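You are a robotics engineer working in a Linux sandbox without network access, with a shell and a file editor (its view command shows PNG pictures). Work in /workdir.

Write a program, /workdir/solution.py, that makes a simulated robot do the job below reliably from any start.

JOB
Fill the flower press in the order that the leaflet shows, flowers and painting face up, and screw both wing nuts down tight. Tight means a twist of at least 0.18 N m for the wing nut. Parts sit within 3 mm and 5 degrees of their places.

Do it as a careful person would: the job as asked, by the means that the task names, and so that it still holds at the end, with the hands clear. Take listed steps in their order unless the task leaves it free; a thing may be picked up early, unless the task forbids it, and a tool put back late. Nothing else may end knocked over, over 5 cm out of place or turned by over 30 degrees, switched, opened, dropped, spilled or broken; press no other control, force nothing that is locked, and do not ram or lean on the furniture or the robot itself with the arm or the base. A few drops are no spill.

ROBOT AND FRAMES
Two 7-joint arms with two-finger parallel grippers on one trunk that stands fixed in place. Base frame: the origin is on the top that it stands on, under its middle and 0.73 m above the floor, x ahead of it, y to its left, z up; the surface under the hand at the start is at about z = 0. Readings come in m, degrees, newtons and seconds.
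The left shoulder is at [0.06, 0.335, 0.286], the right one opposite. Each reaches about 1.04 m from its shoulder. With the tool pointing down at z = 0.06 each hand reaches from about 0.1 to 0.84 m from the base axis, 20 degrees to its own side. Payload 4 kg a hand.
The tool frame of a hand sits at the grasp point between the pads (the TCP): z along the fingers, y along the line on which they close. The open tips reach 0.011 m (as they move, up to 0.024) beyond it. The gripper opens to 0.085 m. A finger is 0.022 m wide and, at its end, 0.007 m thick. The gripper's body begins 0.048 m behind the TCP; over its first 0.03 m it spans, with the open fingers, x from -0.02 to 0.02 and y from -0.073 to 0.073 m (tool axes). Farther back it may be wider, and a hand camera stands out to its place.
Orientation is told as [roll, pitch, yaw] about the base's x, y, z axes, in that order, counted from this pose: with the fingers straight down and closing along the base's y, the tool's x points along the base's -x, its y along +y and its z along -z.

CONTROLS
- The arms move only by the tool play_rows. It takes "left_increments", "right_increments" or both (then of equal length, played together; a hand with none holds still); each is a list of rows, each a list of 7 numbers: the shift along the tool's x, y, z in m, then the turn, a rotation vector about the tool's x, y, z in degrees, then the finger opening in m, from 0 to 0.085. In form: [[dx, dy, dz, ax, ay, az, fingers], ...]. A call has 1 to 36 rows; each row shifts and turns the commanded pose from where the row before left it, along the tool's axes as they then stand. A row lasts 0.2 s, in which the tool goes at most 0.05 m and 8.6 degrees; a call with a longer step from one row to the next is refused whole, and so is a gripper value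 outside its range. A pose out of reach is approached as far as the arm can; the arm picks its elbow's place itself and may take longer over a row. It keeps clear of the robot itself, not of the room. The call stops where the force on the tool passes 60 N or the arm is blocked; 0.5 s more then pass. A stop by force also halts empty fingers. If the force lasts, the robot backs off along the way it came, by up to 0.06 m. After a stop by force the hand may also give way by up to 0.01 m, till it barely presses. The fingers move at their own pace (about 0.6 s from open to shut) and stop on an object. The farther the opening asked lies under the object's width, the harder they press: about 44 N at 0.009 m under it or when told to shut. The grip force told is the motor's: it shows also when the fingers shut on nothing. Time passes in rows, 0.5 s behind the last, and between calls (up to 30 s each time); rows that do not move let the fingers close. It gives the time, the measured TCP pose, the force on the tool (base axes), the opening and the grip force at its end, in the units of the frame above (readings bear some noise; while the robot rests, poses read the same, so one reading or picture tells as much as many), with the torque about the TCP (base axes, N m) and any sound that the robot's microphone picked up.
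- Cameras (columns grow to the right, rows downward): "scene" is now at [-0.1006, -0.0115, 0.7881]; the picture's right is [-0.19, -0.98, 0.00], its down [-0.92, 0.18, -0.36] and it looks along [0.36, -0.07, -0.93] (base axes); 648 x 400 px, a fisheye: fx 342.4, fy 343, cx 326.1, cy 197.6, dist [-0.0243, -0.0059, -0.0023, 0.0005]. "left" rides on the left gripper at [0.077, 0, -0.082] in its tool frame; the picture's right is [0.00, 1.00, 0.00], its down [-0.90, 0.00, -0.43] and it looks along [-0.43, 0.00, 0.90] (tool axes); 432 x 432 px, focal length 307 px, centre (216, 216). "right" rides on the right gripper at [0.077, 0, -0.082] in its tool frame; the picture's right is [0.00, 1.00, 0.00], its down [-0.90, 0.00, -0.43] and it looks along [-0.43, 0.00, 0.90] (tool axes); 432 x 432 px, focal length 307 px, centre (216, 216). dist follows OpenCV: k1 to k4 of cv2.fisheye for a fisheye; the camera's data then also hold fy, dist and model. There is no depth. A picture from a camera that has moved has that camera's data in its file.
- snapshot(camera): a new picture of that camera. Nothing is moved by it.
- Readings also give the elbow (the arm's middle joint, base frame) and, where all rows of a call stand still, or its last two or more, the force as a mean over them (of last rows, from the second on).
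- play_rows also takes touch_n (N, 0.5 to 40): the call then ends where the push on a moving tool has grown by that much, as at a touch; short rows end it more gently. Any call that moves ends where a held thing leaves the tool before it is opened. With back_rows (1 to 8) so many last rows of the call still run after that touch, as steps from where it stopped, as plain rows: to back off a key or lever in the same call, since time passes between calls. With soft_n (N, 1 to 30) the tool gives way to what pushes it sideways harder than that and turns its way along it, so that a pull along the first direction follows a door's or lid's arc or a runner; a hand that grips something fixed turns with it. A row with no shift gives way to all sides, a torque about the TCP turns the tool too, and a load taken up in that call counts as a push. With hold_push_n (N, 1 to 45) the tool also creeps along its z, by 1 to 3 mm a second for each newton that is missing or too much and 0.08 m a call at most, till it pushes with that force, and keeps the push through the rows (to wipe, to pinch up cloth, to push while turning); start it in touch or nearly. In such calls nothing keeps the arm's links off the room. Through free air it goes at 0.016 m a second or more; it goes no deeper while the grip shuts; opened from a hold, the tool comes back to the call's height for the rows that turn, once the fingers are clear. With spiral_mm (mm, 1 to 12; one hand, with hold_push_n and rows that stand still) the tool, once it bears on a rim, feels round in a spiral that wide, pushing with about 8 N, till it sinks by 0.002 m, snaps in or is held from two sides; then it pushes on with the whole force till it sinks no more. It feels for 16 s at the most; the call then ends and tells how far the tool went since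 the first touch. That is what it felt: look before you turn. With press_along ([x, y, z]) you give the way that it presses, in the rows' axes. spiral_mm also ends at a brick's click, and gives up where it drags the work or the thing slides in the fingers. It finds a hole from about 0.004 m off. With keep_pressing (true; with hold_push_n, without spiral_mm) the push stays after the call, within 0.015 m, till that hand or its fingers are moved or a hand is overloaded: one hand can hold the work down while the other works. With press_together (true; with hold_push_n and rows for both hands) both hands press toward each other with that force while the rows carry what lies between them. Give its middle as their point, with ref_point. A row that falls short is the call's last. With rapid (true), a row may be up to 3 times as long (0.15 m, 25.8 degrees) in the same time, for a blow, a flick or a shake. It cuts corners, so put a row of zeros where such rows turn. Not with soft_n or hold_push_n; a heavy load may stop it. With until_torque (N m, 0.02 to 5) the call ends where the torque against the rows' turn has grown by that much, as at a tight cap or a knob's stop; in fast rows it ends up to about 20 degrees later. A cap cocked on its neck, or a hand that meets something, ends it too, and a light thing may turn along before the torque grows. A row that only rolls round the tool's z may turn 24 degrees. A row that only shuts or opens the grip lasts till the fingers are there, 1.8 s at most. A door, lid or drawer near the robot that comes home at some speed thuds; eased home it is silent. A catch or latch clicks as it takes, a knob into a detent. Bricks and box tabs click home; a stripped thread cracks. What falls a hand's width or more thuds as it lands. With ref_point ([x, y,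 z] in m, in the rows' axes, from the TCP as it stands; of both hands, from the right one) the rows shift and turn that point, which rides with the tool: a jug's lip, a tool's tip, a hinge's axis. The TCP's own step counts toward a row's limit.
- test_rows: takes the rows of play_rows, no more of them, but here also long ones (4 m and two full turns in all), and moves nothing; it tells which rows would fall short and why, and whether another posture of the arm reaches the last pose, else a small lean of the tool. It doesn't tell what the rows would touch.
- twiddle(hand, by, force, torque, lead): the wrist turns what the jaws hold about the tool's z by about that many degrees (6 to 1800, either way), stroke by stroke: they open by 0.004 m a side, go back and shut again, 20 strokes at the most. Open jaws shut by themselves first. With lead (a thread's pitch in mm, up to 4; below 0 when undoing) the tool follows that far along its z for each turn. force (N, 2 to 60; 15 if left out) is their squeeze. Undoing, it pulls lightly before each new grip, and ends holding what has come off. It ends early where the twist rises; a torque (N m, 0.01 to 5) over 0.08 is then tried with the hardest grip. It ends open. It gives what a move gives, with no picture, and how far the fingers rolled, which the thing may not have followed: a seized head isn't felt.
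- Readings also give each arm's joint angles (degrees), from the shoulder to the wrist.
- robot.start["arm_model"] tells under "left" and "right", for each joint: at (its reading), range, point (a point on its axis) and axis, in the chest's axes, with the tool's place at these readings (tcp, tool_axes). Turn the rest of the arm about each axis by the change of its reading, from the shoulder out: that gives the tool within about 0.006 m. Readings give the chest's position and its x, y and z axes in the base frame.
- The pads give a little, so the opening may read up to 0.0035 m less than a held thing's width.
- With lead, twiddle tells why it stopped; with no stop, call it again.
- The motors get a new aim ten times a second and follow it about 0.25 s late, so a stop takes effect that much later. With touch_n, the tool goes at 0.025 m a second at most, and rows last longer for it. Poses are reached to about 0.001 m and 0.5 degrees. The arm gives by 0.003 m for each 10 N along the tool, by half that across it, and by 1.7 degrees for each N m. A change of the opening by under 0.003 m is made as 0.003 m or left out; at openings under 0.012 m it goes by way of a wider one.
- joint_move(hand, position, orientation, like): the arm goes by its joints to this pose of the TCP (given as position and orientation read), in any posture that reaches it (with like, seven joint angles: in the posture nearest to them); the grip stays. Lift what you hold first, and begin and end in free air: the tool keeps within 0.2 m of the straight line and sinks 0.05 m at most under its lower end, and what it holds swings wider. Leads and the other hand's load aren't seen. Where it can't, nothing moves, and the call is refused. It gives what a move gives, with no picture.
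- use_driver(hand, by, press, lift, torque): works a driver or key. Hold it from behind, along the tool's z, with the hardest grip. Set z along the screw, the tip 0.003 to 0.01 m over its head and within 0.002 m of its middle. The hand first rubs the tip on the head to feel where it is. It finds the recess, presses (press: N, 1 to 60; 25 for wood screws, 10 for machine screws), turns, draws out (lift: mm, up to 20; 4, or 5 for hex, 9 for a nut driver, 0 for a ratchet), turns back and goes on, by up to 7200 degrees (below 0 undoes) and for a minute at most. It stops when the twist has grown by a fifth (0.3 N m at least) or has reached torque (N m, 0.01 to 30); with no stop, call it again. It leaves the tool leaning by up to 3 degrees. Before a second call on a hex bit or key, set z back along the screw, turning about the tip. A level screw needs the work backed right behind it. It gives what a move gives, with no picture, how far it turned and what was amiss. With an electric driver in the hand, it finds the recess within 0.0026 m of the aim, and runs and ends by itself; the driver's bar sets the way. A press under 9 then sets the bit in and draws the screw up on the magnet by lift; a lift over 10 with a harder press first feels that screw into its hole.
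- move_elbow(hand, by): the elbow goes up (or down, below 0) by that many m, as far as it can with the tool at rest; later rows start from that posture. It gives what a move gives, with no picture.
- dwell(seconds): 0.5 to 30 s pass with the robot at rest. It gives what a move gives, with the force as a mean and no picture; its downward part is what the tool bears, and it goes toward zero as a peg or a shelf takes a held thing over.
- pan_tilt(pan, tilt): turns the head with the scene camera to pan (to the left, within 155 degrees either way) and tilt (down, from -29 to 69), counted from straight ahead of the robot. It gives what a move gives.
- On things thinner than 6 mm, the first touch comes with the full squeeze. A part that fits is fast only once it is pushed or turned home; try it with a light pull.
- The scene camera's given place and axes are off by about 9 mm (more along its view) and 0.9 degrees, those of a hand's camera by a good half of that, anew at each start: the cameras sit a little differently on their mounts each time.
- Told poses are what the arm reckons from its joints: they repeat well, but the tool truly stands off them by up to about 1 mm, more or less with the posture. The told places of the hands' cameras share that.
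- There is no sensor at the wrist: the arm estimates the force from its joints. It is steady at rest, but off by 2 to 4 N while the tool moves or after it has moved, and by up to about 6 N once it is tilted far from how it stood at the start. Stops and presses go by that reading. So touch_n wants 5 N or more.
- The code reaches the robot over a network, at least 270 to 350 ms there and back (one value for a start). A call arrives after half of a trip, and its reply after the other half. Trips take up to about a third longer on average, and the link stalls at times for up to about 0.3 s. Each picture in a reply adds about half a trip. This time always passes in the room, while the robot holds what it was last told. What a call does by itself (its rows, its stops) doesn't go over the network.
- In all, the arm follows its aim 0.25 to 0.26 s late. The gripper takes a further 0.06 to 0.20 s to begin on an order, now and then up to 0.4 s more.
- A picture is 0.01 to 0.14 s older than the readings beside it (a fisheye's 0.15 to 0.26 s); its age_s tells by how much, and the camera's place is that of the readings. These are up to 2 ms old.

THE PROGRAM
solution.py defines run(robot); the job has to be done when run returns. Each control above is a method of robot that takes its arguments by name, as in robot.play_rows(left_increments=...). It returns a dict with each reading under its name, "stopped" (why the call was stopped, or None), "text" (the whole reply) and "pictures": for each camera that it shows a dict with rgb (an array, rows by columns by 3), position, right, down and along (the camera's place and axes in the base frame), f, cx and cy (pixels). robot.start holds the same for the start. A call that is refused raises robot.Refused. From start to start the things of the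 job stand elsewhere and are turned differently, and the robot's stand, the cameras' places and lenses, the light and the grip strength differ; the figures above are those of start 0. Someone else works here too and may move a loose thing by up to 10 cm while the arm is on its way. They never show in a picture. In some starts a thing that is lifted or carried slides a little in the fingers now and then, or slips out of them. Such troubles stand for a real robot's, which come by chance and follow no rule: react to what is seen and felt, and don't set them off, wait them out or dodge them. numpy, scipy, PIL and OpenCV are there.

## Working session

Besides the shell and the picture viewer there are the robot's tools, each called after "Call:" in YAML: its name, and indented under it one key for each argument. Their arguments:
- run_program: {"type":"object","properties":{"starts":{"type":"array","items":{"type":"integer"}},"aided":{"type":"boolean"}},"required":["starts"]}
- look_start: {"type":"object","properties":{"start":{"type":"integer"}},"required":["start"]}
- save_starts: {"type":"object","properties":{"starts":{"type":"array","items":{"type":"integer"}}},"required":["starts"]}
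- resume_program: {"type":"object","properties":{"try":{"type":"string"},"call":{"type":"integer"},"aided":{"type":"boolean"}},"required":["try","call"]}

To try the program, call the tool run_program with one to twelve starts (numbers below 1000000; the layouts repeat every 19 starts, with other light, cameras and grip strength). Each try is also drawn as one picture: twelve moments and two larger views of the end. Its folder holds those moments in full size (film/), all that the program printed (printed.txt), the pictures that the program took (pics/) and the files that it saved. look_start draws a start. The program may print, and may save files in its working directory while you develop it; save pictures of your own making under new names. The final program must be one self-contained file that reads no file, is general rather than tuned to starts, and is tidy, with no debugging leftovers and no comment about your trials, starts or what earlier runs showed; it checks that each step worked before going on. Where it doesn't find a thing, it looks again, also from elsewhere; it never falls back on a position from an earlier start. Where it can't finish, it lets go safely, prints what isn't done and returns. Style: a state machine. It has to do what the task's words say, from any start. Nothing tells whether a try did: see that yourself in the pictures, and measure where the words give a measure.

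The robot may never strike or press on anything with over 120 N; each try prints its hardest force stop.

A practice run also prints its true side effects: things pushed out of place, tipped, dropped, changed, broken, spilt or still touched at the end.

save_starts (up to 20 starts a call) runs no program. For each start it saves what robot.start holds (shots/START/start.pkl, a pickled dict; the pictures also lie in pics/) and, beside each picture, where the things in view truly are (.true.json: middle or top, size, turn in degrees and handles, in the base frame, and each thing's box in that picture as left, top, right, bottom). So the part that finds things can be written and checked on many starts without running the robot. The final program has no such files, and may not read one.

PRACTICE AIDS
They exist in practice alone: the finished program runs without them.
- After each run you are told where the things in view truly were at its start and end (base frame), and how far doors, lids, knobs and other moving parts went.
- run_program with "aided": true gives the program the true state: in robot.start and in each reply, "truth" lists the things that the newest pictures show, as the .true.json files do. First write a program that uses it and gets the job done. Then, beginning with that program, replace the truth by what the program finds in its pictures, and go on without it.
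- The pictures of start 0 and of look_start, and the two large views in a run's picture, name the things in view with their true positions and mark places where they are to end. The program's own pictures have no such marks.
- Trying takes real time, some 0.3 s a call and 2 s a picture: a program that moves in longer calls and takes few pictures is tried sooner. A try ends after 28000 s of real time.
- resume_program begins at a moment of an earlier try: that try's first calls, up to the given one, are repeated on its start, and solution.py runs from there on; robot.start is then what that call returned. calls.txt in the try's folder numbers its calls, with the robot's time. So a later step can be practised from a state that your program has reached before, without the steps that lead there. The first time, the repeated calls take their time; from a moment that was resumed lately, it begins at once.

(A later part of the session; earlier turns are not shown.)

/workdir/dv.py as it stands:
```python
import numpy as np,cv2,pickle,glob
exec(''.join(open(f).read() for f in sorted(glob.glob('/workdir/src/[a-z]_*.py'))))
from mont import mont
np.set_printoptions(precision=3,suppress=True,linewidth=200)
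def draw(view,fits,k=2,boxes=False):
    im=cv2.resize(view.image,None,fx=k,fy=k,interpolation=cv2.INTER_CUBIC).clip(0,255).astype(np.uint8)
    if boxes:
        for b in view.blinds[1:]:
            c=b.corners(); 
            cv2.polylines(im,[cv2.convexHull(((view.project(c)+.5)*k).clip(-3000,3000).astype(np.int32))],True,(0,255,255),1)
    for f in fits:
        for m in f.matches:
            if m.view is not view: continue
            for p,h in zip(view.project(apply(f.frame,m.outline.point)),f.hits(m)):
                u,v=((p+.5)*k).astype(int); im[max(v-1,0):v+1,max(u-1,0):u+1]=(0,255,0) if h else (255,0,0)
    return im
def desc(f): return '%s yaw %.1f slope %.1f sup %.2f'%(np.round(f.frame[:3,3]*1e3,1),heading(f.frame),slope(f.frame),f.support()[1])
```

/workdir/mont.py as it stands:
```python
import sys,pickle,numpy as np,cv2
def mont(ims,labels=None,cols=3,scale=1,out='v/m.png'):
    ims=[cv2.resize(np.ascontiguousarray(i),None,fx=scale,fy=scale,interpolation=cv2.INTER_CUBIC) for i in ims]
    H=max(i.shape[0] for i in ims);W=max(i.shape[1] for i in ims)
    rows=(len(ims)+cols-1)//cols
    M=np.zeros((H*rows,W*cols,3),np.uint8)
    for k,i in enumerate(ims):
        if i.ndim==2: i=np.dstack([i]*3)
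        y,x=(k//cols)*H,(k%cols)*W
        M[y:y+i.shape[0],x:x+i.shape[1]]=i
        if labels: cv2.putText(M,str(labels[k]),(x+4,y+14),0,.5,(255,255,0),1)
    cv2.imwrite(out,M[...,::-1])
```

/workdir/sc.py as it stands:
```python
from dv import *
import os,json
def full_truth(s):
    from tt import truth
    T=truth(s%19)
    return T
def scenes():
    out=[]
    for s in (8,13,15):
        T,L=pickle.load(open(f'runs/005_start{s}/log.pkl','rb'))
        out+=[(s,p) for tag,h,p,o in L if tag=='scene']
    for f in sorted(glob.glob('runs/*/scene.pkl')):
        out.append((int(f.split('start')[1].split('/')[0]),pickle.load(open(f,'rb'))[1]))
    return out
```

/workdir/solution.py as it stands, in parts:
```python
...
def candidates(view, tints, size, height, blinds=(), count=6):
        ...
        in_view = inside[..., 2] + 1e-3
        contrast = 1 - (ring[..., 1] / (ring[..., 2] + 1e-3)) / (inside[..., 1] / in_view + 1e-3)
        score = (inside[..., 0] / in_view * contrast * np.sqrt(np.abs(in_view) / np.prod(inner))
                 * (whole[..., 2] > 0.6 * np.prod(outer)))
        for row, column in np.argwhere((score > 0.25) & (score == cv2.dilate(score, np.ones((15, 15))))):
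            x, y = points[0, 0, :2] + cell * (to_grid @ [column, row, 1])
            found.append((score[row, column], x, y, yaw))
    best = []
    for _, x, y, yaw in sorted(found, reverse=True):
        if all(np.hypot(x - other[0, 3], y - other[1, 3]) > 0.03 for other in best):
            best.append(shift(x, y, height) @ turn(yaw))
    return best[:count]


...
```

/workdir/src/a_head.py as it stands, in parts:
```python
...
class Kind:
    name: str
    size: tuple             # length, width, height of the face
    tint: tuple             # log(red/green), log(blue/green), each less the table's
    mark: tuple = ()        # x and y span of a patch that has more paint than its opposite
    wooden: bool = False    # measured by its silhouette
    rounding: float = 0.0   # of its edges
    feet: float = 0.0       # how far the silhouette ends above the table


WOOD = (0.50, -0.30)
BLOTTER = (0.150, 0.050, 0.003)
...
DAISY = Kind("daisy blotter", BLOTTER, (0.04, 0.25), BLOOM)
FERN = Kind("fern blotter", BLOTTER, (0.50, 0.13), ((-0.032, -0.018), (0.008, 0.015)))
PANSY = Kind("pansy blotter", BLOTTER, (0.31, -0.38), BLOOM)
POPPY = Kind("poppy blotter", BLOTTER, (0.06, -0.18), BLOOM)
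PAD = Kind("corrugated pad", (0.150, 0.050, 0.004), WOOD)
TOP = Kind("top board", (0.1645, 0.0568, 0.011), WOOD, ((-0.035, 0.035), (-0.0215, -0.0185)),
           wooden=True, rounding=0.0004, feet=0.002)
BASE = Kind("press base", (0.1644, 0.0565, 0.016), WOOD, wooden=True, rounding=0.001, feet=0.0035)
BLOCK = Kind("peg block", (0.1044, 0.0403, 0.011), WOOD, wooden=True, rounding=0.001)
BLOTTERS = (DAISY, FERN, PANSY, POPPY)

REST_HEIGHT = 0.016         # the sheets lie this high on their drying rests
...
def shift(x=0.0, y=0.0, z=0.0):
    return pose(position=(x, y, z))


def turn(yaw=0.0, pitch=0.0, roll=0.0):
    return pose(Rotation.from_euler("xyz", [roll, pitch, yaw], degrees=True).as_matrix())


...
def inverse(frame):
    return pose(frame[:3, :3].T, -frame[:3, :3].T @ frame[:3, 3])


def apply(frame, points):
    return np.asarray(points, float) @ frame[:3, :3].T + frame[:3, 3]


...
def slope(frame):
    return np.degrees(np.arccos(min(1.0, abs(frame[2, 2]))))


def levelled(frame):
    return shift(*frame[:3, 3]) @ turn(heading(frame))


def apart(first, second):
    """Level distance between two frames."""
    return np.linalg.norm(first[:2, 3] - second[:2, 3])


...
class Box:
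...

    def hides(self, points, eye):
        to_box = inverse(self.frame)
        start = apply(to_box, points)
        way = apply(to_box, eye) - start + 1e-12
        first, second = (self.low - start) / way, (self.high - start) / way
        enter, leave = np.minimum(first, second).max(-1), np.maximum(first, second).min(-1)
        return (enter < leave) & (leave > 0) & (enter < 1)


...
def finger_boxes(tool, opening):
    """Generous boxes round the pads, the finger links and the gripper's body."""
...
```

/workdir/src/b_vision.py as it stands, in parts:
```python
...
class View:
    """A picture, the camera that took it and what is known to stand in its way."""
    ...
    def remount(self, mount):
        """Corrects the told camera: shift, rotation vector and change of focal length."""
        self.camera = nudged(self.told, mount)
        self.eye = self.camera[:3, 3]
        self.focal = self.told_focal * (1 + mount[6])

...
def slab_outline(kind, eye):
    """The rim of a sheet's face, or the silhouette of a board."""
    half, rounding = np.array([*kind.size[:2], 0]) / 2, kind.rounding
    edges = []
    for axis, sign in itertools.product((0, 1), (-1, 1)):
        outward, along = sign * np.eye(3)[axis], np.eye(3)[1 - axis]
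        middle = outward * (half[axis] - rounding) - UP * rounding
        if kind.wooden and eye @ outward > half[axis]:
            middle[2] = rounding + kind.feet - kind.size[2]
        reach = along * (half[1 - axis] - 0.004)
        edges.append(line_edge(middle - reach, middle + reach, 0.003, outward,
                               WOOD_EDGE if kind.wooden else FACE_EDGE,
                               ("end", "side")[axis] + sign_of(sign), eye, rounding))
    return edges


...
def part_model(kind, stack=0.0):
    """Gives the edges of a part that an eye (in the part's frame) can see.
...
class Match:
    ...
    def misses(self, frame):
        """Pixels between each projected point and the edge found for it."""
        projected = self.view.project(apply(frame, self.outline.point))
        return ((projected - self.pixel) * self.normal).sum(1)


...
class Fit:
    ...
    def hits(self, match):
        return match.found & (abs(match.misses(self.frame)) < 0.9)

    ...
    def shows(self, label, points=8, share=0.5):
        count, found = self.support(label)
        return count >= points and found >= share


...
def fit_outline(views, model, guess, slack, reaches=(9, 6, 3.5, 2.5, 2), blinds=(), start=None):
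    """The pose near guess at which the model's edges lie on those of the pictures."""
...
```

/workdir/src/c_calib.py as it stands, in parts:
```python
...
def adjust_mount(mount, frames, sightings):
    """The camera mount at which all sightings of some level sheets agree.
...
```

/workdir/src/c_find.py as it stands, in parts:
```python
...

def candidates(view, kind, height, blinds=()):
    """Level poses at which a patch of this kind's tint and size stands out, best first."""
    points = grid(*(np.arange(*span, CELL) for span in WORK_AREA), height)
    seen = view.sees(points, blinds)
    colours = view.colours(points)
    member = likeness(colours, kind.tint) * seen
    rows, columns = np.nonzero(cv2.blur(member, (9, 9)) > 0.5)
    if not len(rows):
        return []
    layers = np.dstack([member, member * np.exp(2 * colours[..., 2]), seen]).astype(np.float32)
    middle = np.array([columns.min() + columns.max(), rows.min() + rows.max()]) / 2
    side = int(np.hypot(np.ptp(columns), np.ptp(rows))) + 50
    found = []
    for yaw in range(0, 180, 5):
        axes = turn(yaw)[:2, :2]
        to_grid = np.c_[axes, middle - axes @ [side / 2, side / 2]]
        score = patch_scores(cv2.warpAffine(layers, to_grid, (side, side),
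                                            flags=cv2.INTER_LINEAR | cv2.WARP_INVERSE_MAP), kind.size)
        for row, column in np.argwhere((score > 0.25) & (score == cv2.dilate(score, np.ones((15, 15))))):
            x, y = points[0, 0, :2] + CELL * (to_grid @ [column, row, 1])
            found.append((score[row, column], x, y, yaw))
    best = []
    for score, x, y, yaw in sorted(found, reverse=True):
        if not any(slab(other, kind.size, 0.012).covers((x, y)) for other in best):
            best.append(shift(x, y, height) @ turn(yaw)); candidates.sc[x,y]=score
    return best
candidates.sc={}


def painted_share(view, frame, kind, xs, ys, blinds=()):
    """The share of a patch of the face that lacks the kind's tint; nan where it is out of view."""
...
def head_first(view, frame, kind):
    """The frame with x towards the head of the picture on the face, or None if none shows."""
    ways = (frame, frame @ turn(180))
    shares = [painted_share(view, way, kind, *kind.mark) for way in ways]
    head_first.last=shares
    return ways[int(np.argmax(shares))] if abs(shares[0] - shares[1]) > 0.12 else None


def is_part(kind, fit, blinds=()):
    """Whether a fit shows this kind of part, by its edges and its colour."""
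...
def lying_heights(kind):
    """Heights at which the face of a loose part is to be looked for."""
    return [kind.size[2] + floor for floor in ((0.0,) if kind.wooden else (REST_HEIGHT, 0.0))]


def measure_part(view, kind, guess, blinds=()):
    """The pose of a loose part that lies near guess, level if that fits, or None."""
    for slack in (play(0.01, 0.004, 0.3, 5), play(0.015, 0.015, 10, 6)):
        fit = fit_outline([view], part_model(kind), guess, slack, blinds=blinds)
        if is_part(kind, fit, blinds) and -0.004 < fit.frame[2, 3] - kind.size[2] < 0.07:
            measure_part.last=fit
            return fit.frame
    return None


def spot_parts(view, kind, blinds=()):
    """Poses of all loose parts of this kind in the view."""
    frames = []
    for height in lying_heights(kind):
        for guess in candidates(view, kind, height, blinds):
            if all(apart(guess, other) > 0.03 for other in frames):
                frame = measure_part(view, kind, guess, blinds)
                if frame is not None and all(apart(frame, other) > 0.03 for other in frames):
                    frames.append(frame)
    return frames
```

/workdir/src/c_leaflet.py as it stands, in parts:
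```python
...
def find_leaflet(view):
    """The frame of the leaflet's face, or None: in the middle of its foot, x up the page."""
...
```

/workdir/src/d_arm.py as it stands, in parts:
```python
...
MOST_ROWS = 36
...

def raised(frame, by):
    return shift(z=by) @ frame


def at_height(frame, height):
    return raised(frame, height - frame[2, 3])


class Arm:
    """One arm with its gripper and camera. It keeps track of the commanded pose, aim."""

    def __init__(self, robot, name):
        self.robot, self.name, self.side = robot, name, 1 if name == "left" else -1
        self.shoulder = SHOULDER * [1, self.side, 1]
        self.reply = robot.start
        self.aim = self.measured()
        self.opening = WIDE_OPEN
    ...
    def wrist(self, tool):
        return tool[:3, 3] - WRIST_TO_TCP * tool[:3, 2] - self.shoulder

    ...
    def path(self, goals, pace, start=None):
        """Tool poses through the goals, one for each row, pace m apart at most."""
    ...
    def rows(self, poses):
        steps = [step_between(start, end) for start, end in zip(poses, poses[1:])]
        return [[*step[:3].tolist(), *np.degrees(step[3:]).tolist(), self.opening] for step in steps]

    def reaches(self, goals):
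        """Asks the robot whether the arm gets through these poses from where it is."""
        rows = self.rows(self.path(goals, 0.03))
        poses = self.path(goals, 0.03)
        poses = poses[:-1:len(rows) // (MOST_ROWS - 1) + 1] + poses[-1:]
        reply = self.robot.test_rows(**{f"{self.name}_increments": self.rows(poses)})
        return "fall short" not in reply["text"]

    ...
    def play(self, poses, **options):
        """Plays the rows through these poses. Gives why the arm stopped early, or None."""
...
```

```bash
cd /workdir && python3 - <<'E'
p='src/c_find.py'; s=open(p).read()
s=s.replace("; candidates.sc[x,y]=score","").replace("candidates.sc={}\n","").replace("    head_first.last=shares\n","")
s=s.replace('''def candidates(view, kind, height, blinds=()):''','''def candidates(view, kind, height, blinds=(), least=0.25):''').replace("(score > 0.25)","(score > least)")
s=s.replace("    for score, x, y, yaw in sorted","    for _, x, y, yaw in sorted")
i=s.index('def measure_part')
s=s[:i]+'''def measure_part(view, kind, guess, blinds=()):
    """The fit of a loose part that lies near guess, level if that fits, or None."""
    for slack in (play(0.01, 0.004, 0.3, 5), play(0.015, 0.015, 10, 6)):
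        fit = fit_outline([view], part_model(kind), guess, slack, blinds=blinds)
        if is_part(kind, fit, blinds) and -0.008 < fit.frame[2, 3] - kind.size[2] < 0.07:
            return fit
    return None


def spot_parts(view, kind, blinds=()):
    """Fits of all loose parts of this kind in the view."""
    fits = []
    for height in lying_heights(kind):
        for guess in candidates(view, kind, height, blinds):
            if all(apart(guess, other.frame) > 0.03 for other in fits):
                fit = measure_part(view, kind, guess, blinds)
                if fit and all(apart(fit.frame, other.frame) > 0.03 for other in fits):
                    fits.append(fit)
    return fits


def likely_places(view, kind, blinds=()):
    """Rough poses of this kind of part in a picture from afar, the likeliest first."""
    places = candidates(view, kind, lying_heights(kind)[0], blinds, least=0.3 if kind in BLOTTERS else 0.5)
    if kind in (TOP, BASE, PAD):
        painted = lambda place: painted_share(view, place, kind, (-0.04, 0.04), (-0.018, 0.018)) > 0.1
        places = [place for place in places if painted(place) == (kind is TOP)]
    return places[:4]
'''
open(p,'w').write(s)

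p='src/c_calib.py'; s=open(p).read()
s+='''

def calibrate(views, kinds, blinds):
    """Finds a hand camera's mount from views of the sheets that lie on their rest.

    Gives the mount and the sheets as (kind, frame), or None if the views don't agree.
    """
    sheets, sightings = [], []
    for view, kind in itertools.product(views, kinds):
        for fit in spot_parts(view, kind, blinds):
            if slope(fit.frame) < 2:
                known = [i for i, (other, frame) in enumerate(sheets)
                         if other is kind and apart(frame, fit.frame) < 0.035]
                if not known:
                    sheets.append((kind, at_height(levelled(fit.frame), REST_HEIGHT + kind.size[2])))
                index = known[0] if known else len(sheets) - 1
                fit = fit_outline([view], part_model(kind), same_way(fit.frame, sheets[index][1]),
                                  play(0.002, 0.002, 0.3, 1), (2.5, 2), blinds)
                sightings += [(index, match, fit.hits(match)) for match in fit.matches]
    if len({id(match.view) for _, match, _ in sightings}) < 4 or len(sightings) < 8:
        return None
    mount, frames, miss = adjust_mount(np.zeros(7), [frame for _, frame in sheets], sightings)
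    calibrate.last=(miss,len(sightings))
    return (mount, [(kind, frame) for (kind, _), frame in zip(sheets, frames)]) if miss < 0.4 else None
'''
open(p,'w').write(s)

p='src/a_head.py'; s=open(p).read()
s=s.replace('''def apart(first, second):''','''def raised(frame, by):
    return shift(z=by) @ frame


def at_height(frame, height):
    return raised(frame, height - frame[2, 3])


def same_way(frame, other):
    """The frame, turned half round if its x then points more like the other's."""
    return frame if frame[:3, 0] @ other[:3, 0] > 0 else frame @ turn(180)


def apart(first, second):''')
s=s.replace('''    def hides(self, points, eye):''','''    def distance(self, points):
        local = apply(inverse(self.frame), points)
        return np.linalg.norm(local - np.clip(local, self.low, self.high), axis=-1).min()

    def hides(self, points, eye):''')
s+='''

def hand_boxes(tool, opening):
    """The fingers, the gripper's body, the camera and the wrist."""
    return finger_boxes(tool, opening) + [Box(tool, (0.0, -0.025, -0.115), (0.1, 0.025, -0.068)),
                                          Box(tool, (-0.045, -0.045, -0.3), (0.045, 0.045, -0.085))]
'''
open(p,'w').write(s)

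p='src/d_arm.py'; s=open(p).read()
i=s.index('def raised'); j=s.index('class Arm')
s=s[:i]+s[j:]
s=s.replace('''        rows = self.rows(self.path(goals, 0.03))
        poses = self.path(goals, 0.03)
        poses = poses[:-1:len(rows) // (MOST_ROWS - 1) + 1] + poses[-1:]
''','''        poses = self.path(goals, 0.03)
        poses = poses[:-1:len(poses) // (MOST_ROWS - 1) + 1] + poses[-1:]
''')
open(p,'w').write(s)
E
cat > t4.py <<'E'
import time
from dv import *
M=pickle.load(open('mounts.pkl','rb'))
for s in (8,13,15):
    T,LOG=pickle.load(open(f'runs/005_start{s}/log.pkl','rb'))
    for h in('left','right'):
        V=[View(p,opening=o) for t,hh,p,o in LOG if hh==h and t=='cal']
        t0=time.time(); m,S=calibrate(V,(*BLOTTERS,PAD),())
        print(s,h,m[:3]*1e3,np.degrees(m[3:6]),'d',(m-M[s,h])[:3]*1e3,np.degrees((m-M[s,h])[3:6]),calibrate.last,len(S),'%.1fs'%(time.time()-t0))
E
python3 t4.py
cat > t9.py <<'E'
from sc import *
for s,p in scenes():
    v=View(p); f=find_leaflet(v); T=full_truth(s)
    bl=[Box(f,(-.01,-.22,-.2),(.31,.22,.005))]
    out=[]
    for k in (PAD,TOP,BASE,BLOCK):
        out.append('|')
        for g in likely_places(v,k,bl):
            near=min(T,key=lambda t:np.hypot(*(g[:2,3]-t['centre'][:2]))+(.1 if t['name'] in('drying rest') else 0))
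            d=np.hypot(*(g[:2,3]-near['centre'][:2]))
            out.append(near['name'].split()[-1] if d<.045 else '?(%.2f,%.2f)'%tuple(g[:2,3]))
    print(s,*out)
E
python3 t9.py
```

```text
8 left [-5.223 -1.904  0.96 ] [ 0.05  -0.658  0.333] d [ 0.025  0.135 -0.095] [ 0.022 -0.005 -0.006] (np.float64(0.20676339873978944), 20) 4 11.5s
8 right [ 3.416 -0.006  0.826] [-0.002 -0.494  0.46 ] d [0.299 0.089 0.174] [ 0.026 -0.083  0.129] (np.float64(0.23582538951854742), 19) 4 10.2s
13 left [3.203 5.195 1.692] [ 0.305 -0.618  0.975] d [ 0.164 -0.023 -0.2  ] [-0.008 -0.046  0.058] (np.float64(0.17115916401542788), 21) 4 11.9s
13 right [-1.871  1.543 -2.671] [0.093 0.516 0.192] d [-0.055  0.109  0.043] [ 0.025  0.013 -0.002] (np.float64(0.14509926449509505), 20) 4 9.8s
15 left [ 7.273 -7.109 -5.175] [-0.007 -0.415  0.211] d [ 0.143  0.014 -0.172] [-0.011 -0.034  0.034] (np.float64(0.19905575969125877), 21) 4 11.9s
15 right [2.526 3.554 6.708] [-0.036 -0.395 -0.002] d [ 0.029 -0.016  0.005] [-0.003 -0.006 -0.002] (np.float64(0.1660595893066233), 20) 4 9.9s
8 | pad pad pad pad | board | base pad pad pad | block nut
13 | pad pad pad pad | board | base pad pad pad | block block
15 | pad pad pad pad | board | base pad pad pad | block block
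19 | pad pad pad pad | board | base pad pad pad | washer block
20 | pad pad pad pad | board | base pad pad pad | block nut
21 | pad pad pad pad | board | base pad pad pad | washer nut
22 | pad pad pad pad | board | base pad pad pad | block block
23 | pad pad pad pad | board | base pad pad pad | block washer
24 | pad pad pad pad | board | base pad pad pad | washer block
```

```bash
cd /workdir && python3 - <<'E'
p='src/a_head.py'; s=open(p).read()
s=s.replace('''    wooden: bool = False    # measured by its silhouette
    rounding: float = 0.0   # of its edges
''','''    rounding: float = 0.0   # of its edges; a rounded board is measured by its silhouette
''').replace('''TOP = Kind("top board", (0.1645, 0.0568, 0.011), WOOD, ((-0.035, 0.035), (-0.0215, -0.0185)),
           wooden=True, rounding=0.0004, feet=0.002)''','''TOP = Kind("top board", (0.164, 0.056, 0.011), WOOD, ((-0.035, 0.035), (-0.0215, -0.0185)))''').replace("wooden=True, ","")
s=s.replace('''BLOTTERS = (DAISY, FERN, PANSY, POPPY)
''','''WASHER = Kind("washer", (0.023, 0.023, 0.002), STEEL)
NUT = Kind("wing nut", (0.033, 0.014, 0.009), STEEL)
BLOTTERS = (DAISY, FERN, PANSY, POPPY)
SHEETS = (*BLOTTERS, PAD)
''').replace('WOOD = (0.50, -0.30)','WOOD, STEEL = (0.50, -0.30), (0.27, 0.04)')
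open(p,'w').write(s)
p='src/b_vision.py'; s=open(p).read()
s=s.replace('kind.wooden','kind.rounding')
open(p,'w').write(s)
p='src/c_find.py'; s=open(p).read()
s=s.replace("((0.0,) if kind.wooden else (REST_HEIGHT, 0.0))","((REST_HEIGHT, 0.0) if kind in SHEETS else (0.0,))")
open(p,'w').write(s)
p='src/c_calib.py'; s=open(p).read()
s=s[:s.index('def calibrate')]+'''def calibrate(views, blinds):
    """Finds a hand camera's mount from views of the sheets that lie on their rest.

    Gives the mount and the sheets as (kind, frame), or None if the views don't agree.
    """
    kinds, frames, seen = [], [], []
    for view, kind in itertools.product(views, SHEETS):
        for fit in spot_parts(view, kind, blinds, [REST_HEIGHT + kind.size[2]]):
            known = [i for i, frame in enumerate(frames) if kinds[i] is kind and apart(frame, fit.frame) < 0.035]
            if not known:
                kinds.append(kind)
                frames.append(levelled(fit.frame))
            index = known[0] if known else len(frames) - 1
            seen.append((index, view, same_way(levelled(fit.frame), frames[index])))
    if len({view for _, view, _ in seen}) < 4 or len(seen) < 8:
        return None
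    mount = np.zeros(7)
    for _ in range(2):
        fits = [(index, fit_outline([view], part_model(kinds[index]), guess, play(0.003, 0.003, 0.4, 1),
                                    (4, 2.5, 2), blinds)) for index, view, guess in seen]
        sightings = [(index, match, fit.hits(match)) for index, fit in fits for match in fit.matches
                     if fit.shows("", share=0.8)]
        if len(sightings) < 8:
            return None
        resting = [at_height(frame, REST_HEIGHT + kind.size[2]) for kind, frame in zip(kinds, frames)]
        mount, frames, miss = adjust_mount(mount, resting, sightings)
        for view in views:
            view.remount(mount)
        seen = [(index, view, frames[index]) for index, view, _ in seen]
    return (mount, list(zip(kinds, frames))) if miss < 0.4 else None
'''
open(p,'w').write(s)
p='src/c_find.py'; s=open(p).read()
s=s.replace('''def spot_parts(view, kind, blinds=()):''','''def spot_parts(view, kind, blinds=(), heights=None):''').replace("for height in lying_heights(kind):","for height in heights or lying_heights(kind):")
open(p,'w').write(s)
E
sed -i 's/calibrate(V,(\*BLOTTERS,PAD),())/calibrate(V,())/; s/calibrate.last,//' t4.py; python3 t4.py
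cat > t10.py <<'E'
from dv import *
M=pickle.load(open('mounts.pkl','rb'))
ims=[]
for s in (8,13,15):
  T,LOG=pickle.load(open(f'runs/005_start{s}/log.pkl','rb'))
  for tag,h,p,o in LOG:
    if tag=='top board':
        v=View(p,M[s,h],o); F=spot_parts(v,TOP)
        for f in F: print(s,h,desc(f),{l:round(np.mean(f.matches[0].misses(f.frame)[f.matches[0].outline.label==l]),2) for l in sorted(set(f.matches[0].outline.label))})
E
python3 t10.py | sed 's/np.float64//g; s/np.str_//g'
```

```text
8 left [-5.154 -1.916  1.018] [ 0.049 -0.675  0.357] d [ 0.094  0.123 -0.037] [ 0.021 -0.022  0.018] 4 10.4s
8 right [3.417 0.01  0.816] [ 0.001 -0.494  0.465] d [0.3   0.106 0.164] [ 0.029 -0.083  0.135] 4 7.6s
13 left [3.098 5.197 1.464] [ 0.308 -0.588  0.926] d [ 0.059 -0.021 -0.428] [-0.005 -0.016  0.009] 4 8.4s
13 right [-1.861  1.526 -2.666] [0.09  0.513 0.192] d [-0.044  0.092  0.047] [ 0.021  0.011 -0.002] 4 6.2s
15 left [ 7.417 -7.168 -5.28 ] [-0.019 -0.445  0.239] d [ 0.287 -0.045 -0.277] [-0.023 -0.064  0.062] 4 9.3s
15 right [2.524 3.559 6.703] [-0.035 -0.395 -0.   ] d [ 0.027 -0.011 -0.   ] [-0.001 -0.006 -0.   ] 4 7.0s
8 left [435.3 -64.4  10.5] yaw 96.6 slope 0.0 sup 1.00 {('end+'): (-0.02), ('end-'): (0.02), ('hole+'): (-0.24), ('hole-'): (-0.43), ('side+'): (-0.02), ('side-'): (-0.02)}
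8 left [435.  -63.6  10.7] yaw 96.6 slope 0.0 sup 1.00 {('end+'): (-0.03), ('end-'): (0.02), ('hole+'): (-0.46), ('hole-'): (-0.2), ('side+'): (-0.01), ('side-'): (-0.0)}
8 left [434.8 -63.6  10.5] yaw 96.6 slope 0.0 sup 1.00 {('end+'): (0.01), ('end-'): (-0.07), ('hole+'): (-0.54), ('hole-'): (-0.13), ('side+'): (-0.0), ('side-'): (-0.0)}
8 right [436.6 -63.1  11.1] yaw 96.1 slope 0.1 sup 1.00 {('end+'): (0.02), ('end-'): (0.02), ('hole+'): (-0.56), ('hole-'): (-0.39), ('side+'): (-0.03), ('side-'): (-0.04)}
8 right [436.7 -63.7  11. ] yaw 96.1 slope 0.2 sup 1.00 {('end+'): (0.05), ('end-'): (0.12), ('hole+'): (-0.35), ('hole-'): (-0.61), ('side+'): (-0.09), ('side-'): (-0.1)}
8 right [436.4 -64.1  10.7] yaw 96.3 slope 0.1 sup 0.99 {('end+'): (0.05), ('end-'): (0.09), ('hole+'): (-0.39), ('hole-'): (-0.65), ('side+'): (-0.08), ('side-'): (-0.11)}
13 left [205.6 -94.9  10.6] yaw 56.2 slope 0.1 sup 1.00 {('end+'): (-0.02), ('end-'): (-0.0), ('hole+'): (0.05), ('hole-'): (-0.17), ('side+'): (0.03), ('side-'): (0.05)}
13 left [205.6 -95.3  10.8] yaw 56.2 slope 0.1 sup 1.00 {('end+'): (-0.03), ('end-'): (0.12), ('hole+'): (-0.23), ('hole-'): (0.01), ('side+'): (0.0), ('side-'): (0.03)}
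13 left [205.4 -95.5  10.9] yaw 56.2 slope 0.1 sup 1.00 {('end+'): (-0.0), ('end-'): (0.08), ('hole+'): (-0.22), ('hole-'): (0.07), ('side+'): (0.03), ('side-'): (-0.02)}
13 right [205.7 -95.3  10.8] yaw 56.3 slope 0.2 sup 1.00 {('end+'): (-0.06), ('end-'): (0.03), ('hole+'): (-0.22), ('hole-'): (0.1), ('side+'): (0.07), ('side-'): (0.07)}
13 right [205.7 -95.6  11.1] yaw 56.2 slope 0.1 sup 1.00 {('end+'): (-0.01), ('end-'): (0.01), ('hole+'): (-0.03), ('hole-'): (-0.05), ('side+'): (0.04), ('side-'): (0.06)}
13 right [205.5 -95.7  10.8] yaw 56.2 slope 0.1 sup 1.00 {('end+'): (0.02), ('end-'): (-0.01), ('hole+'): (0.11), ('hole-'): (-0.2), ('side+'): (0.01), ('side-'): (0.03)}
15 left [426.5   6.3  10.4] yaw 59.0 slope 0.1 sup 1.00 {('end+'): (-0.02), ('end-'): (0.01), ('hole+'): (-0.16), ('hole-'): (-0.19), ('side+'): (0.01), ('side-'): (0.05)}
15 left [426.1   6.6  10.1] yaw 59.0 slope 0.1 sup 1.00 {('end+'): (-0.02), ('end-'): (0.04), ('hole+'): (-0.33), ('hole-'): (-0.1), ('side+'): (-0.01), ('side-'): (0.01)}
15 left [425.4   6.7  10.1] yaw 58.9 slope 0.1 sup 1.00 {('end+'): (-0.03), ('end-'): (0.06), ('hole+'): (-0.33), ('hole-'): (-0.14), ('side+'): (0.02), ('side-'): (-0.01)}
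15 right [427.    6.9  11.1] yaw 59.2 slope 0.1 sup 1.00 {('end+'): (-0.01), ('end-'): (0.07), ('hole+'): (-0.27), ('hole-'): (-0.04), ('side+'): (-0.04), ('side-'): (-0.0)}
15 right [427.3   6.7  11.1] yaw 59.2 slope 0.2 sup 1.00 {('end+'): (-0.06), ('end-'): (-0.04), ('hole+'): (-0.1), ('hole-'): (-0.17), ('side+'): (0.05), ('side-'): (0.08)}
15 right [427.2   6.6  10.8] yaw 59.1 slope 0.1 sup 1.00 {('end+'): (0.02), ('end-'): (-0.04), ('hole+'): (-0.06), ('hole-'): (-0.28), ('side+'): (0.03), ('side-'): (0.04)}
```

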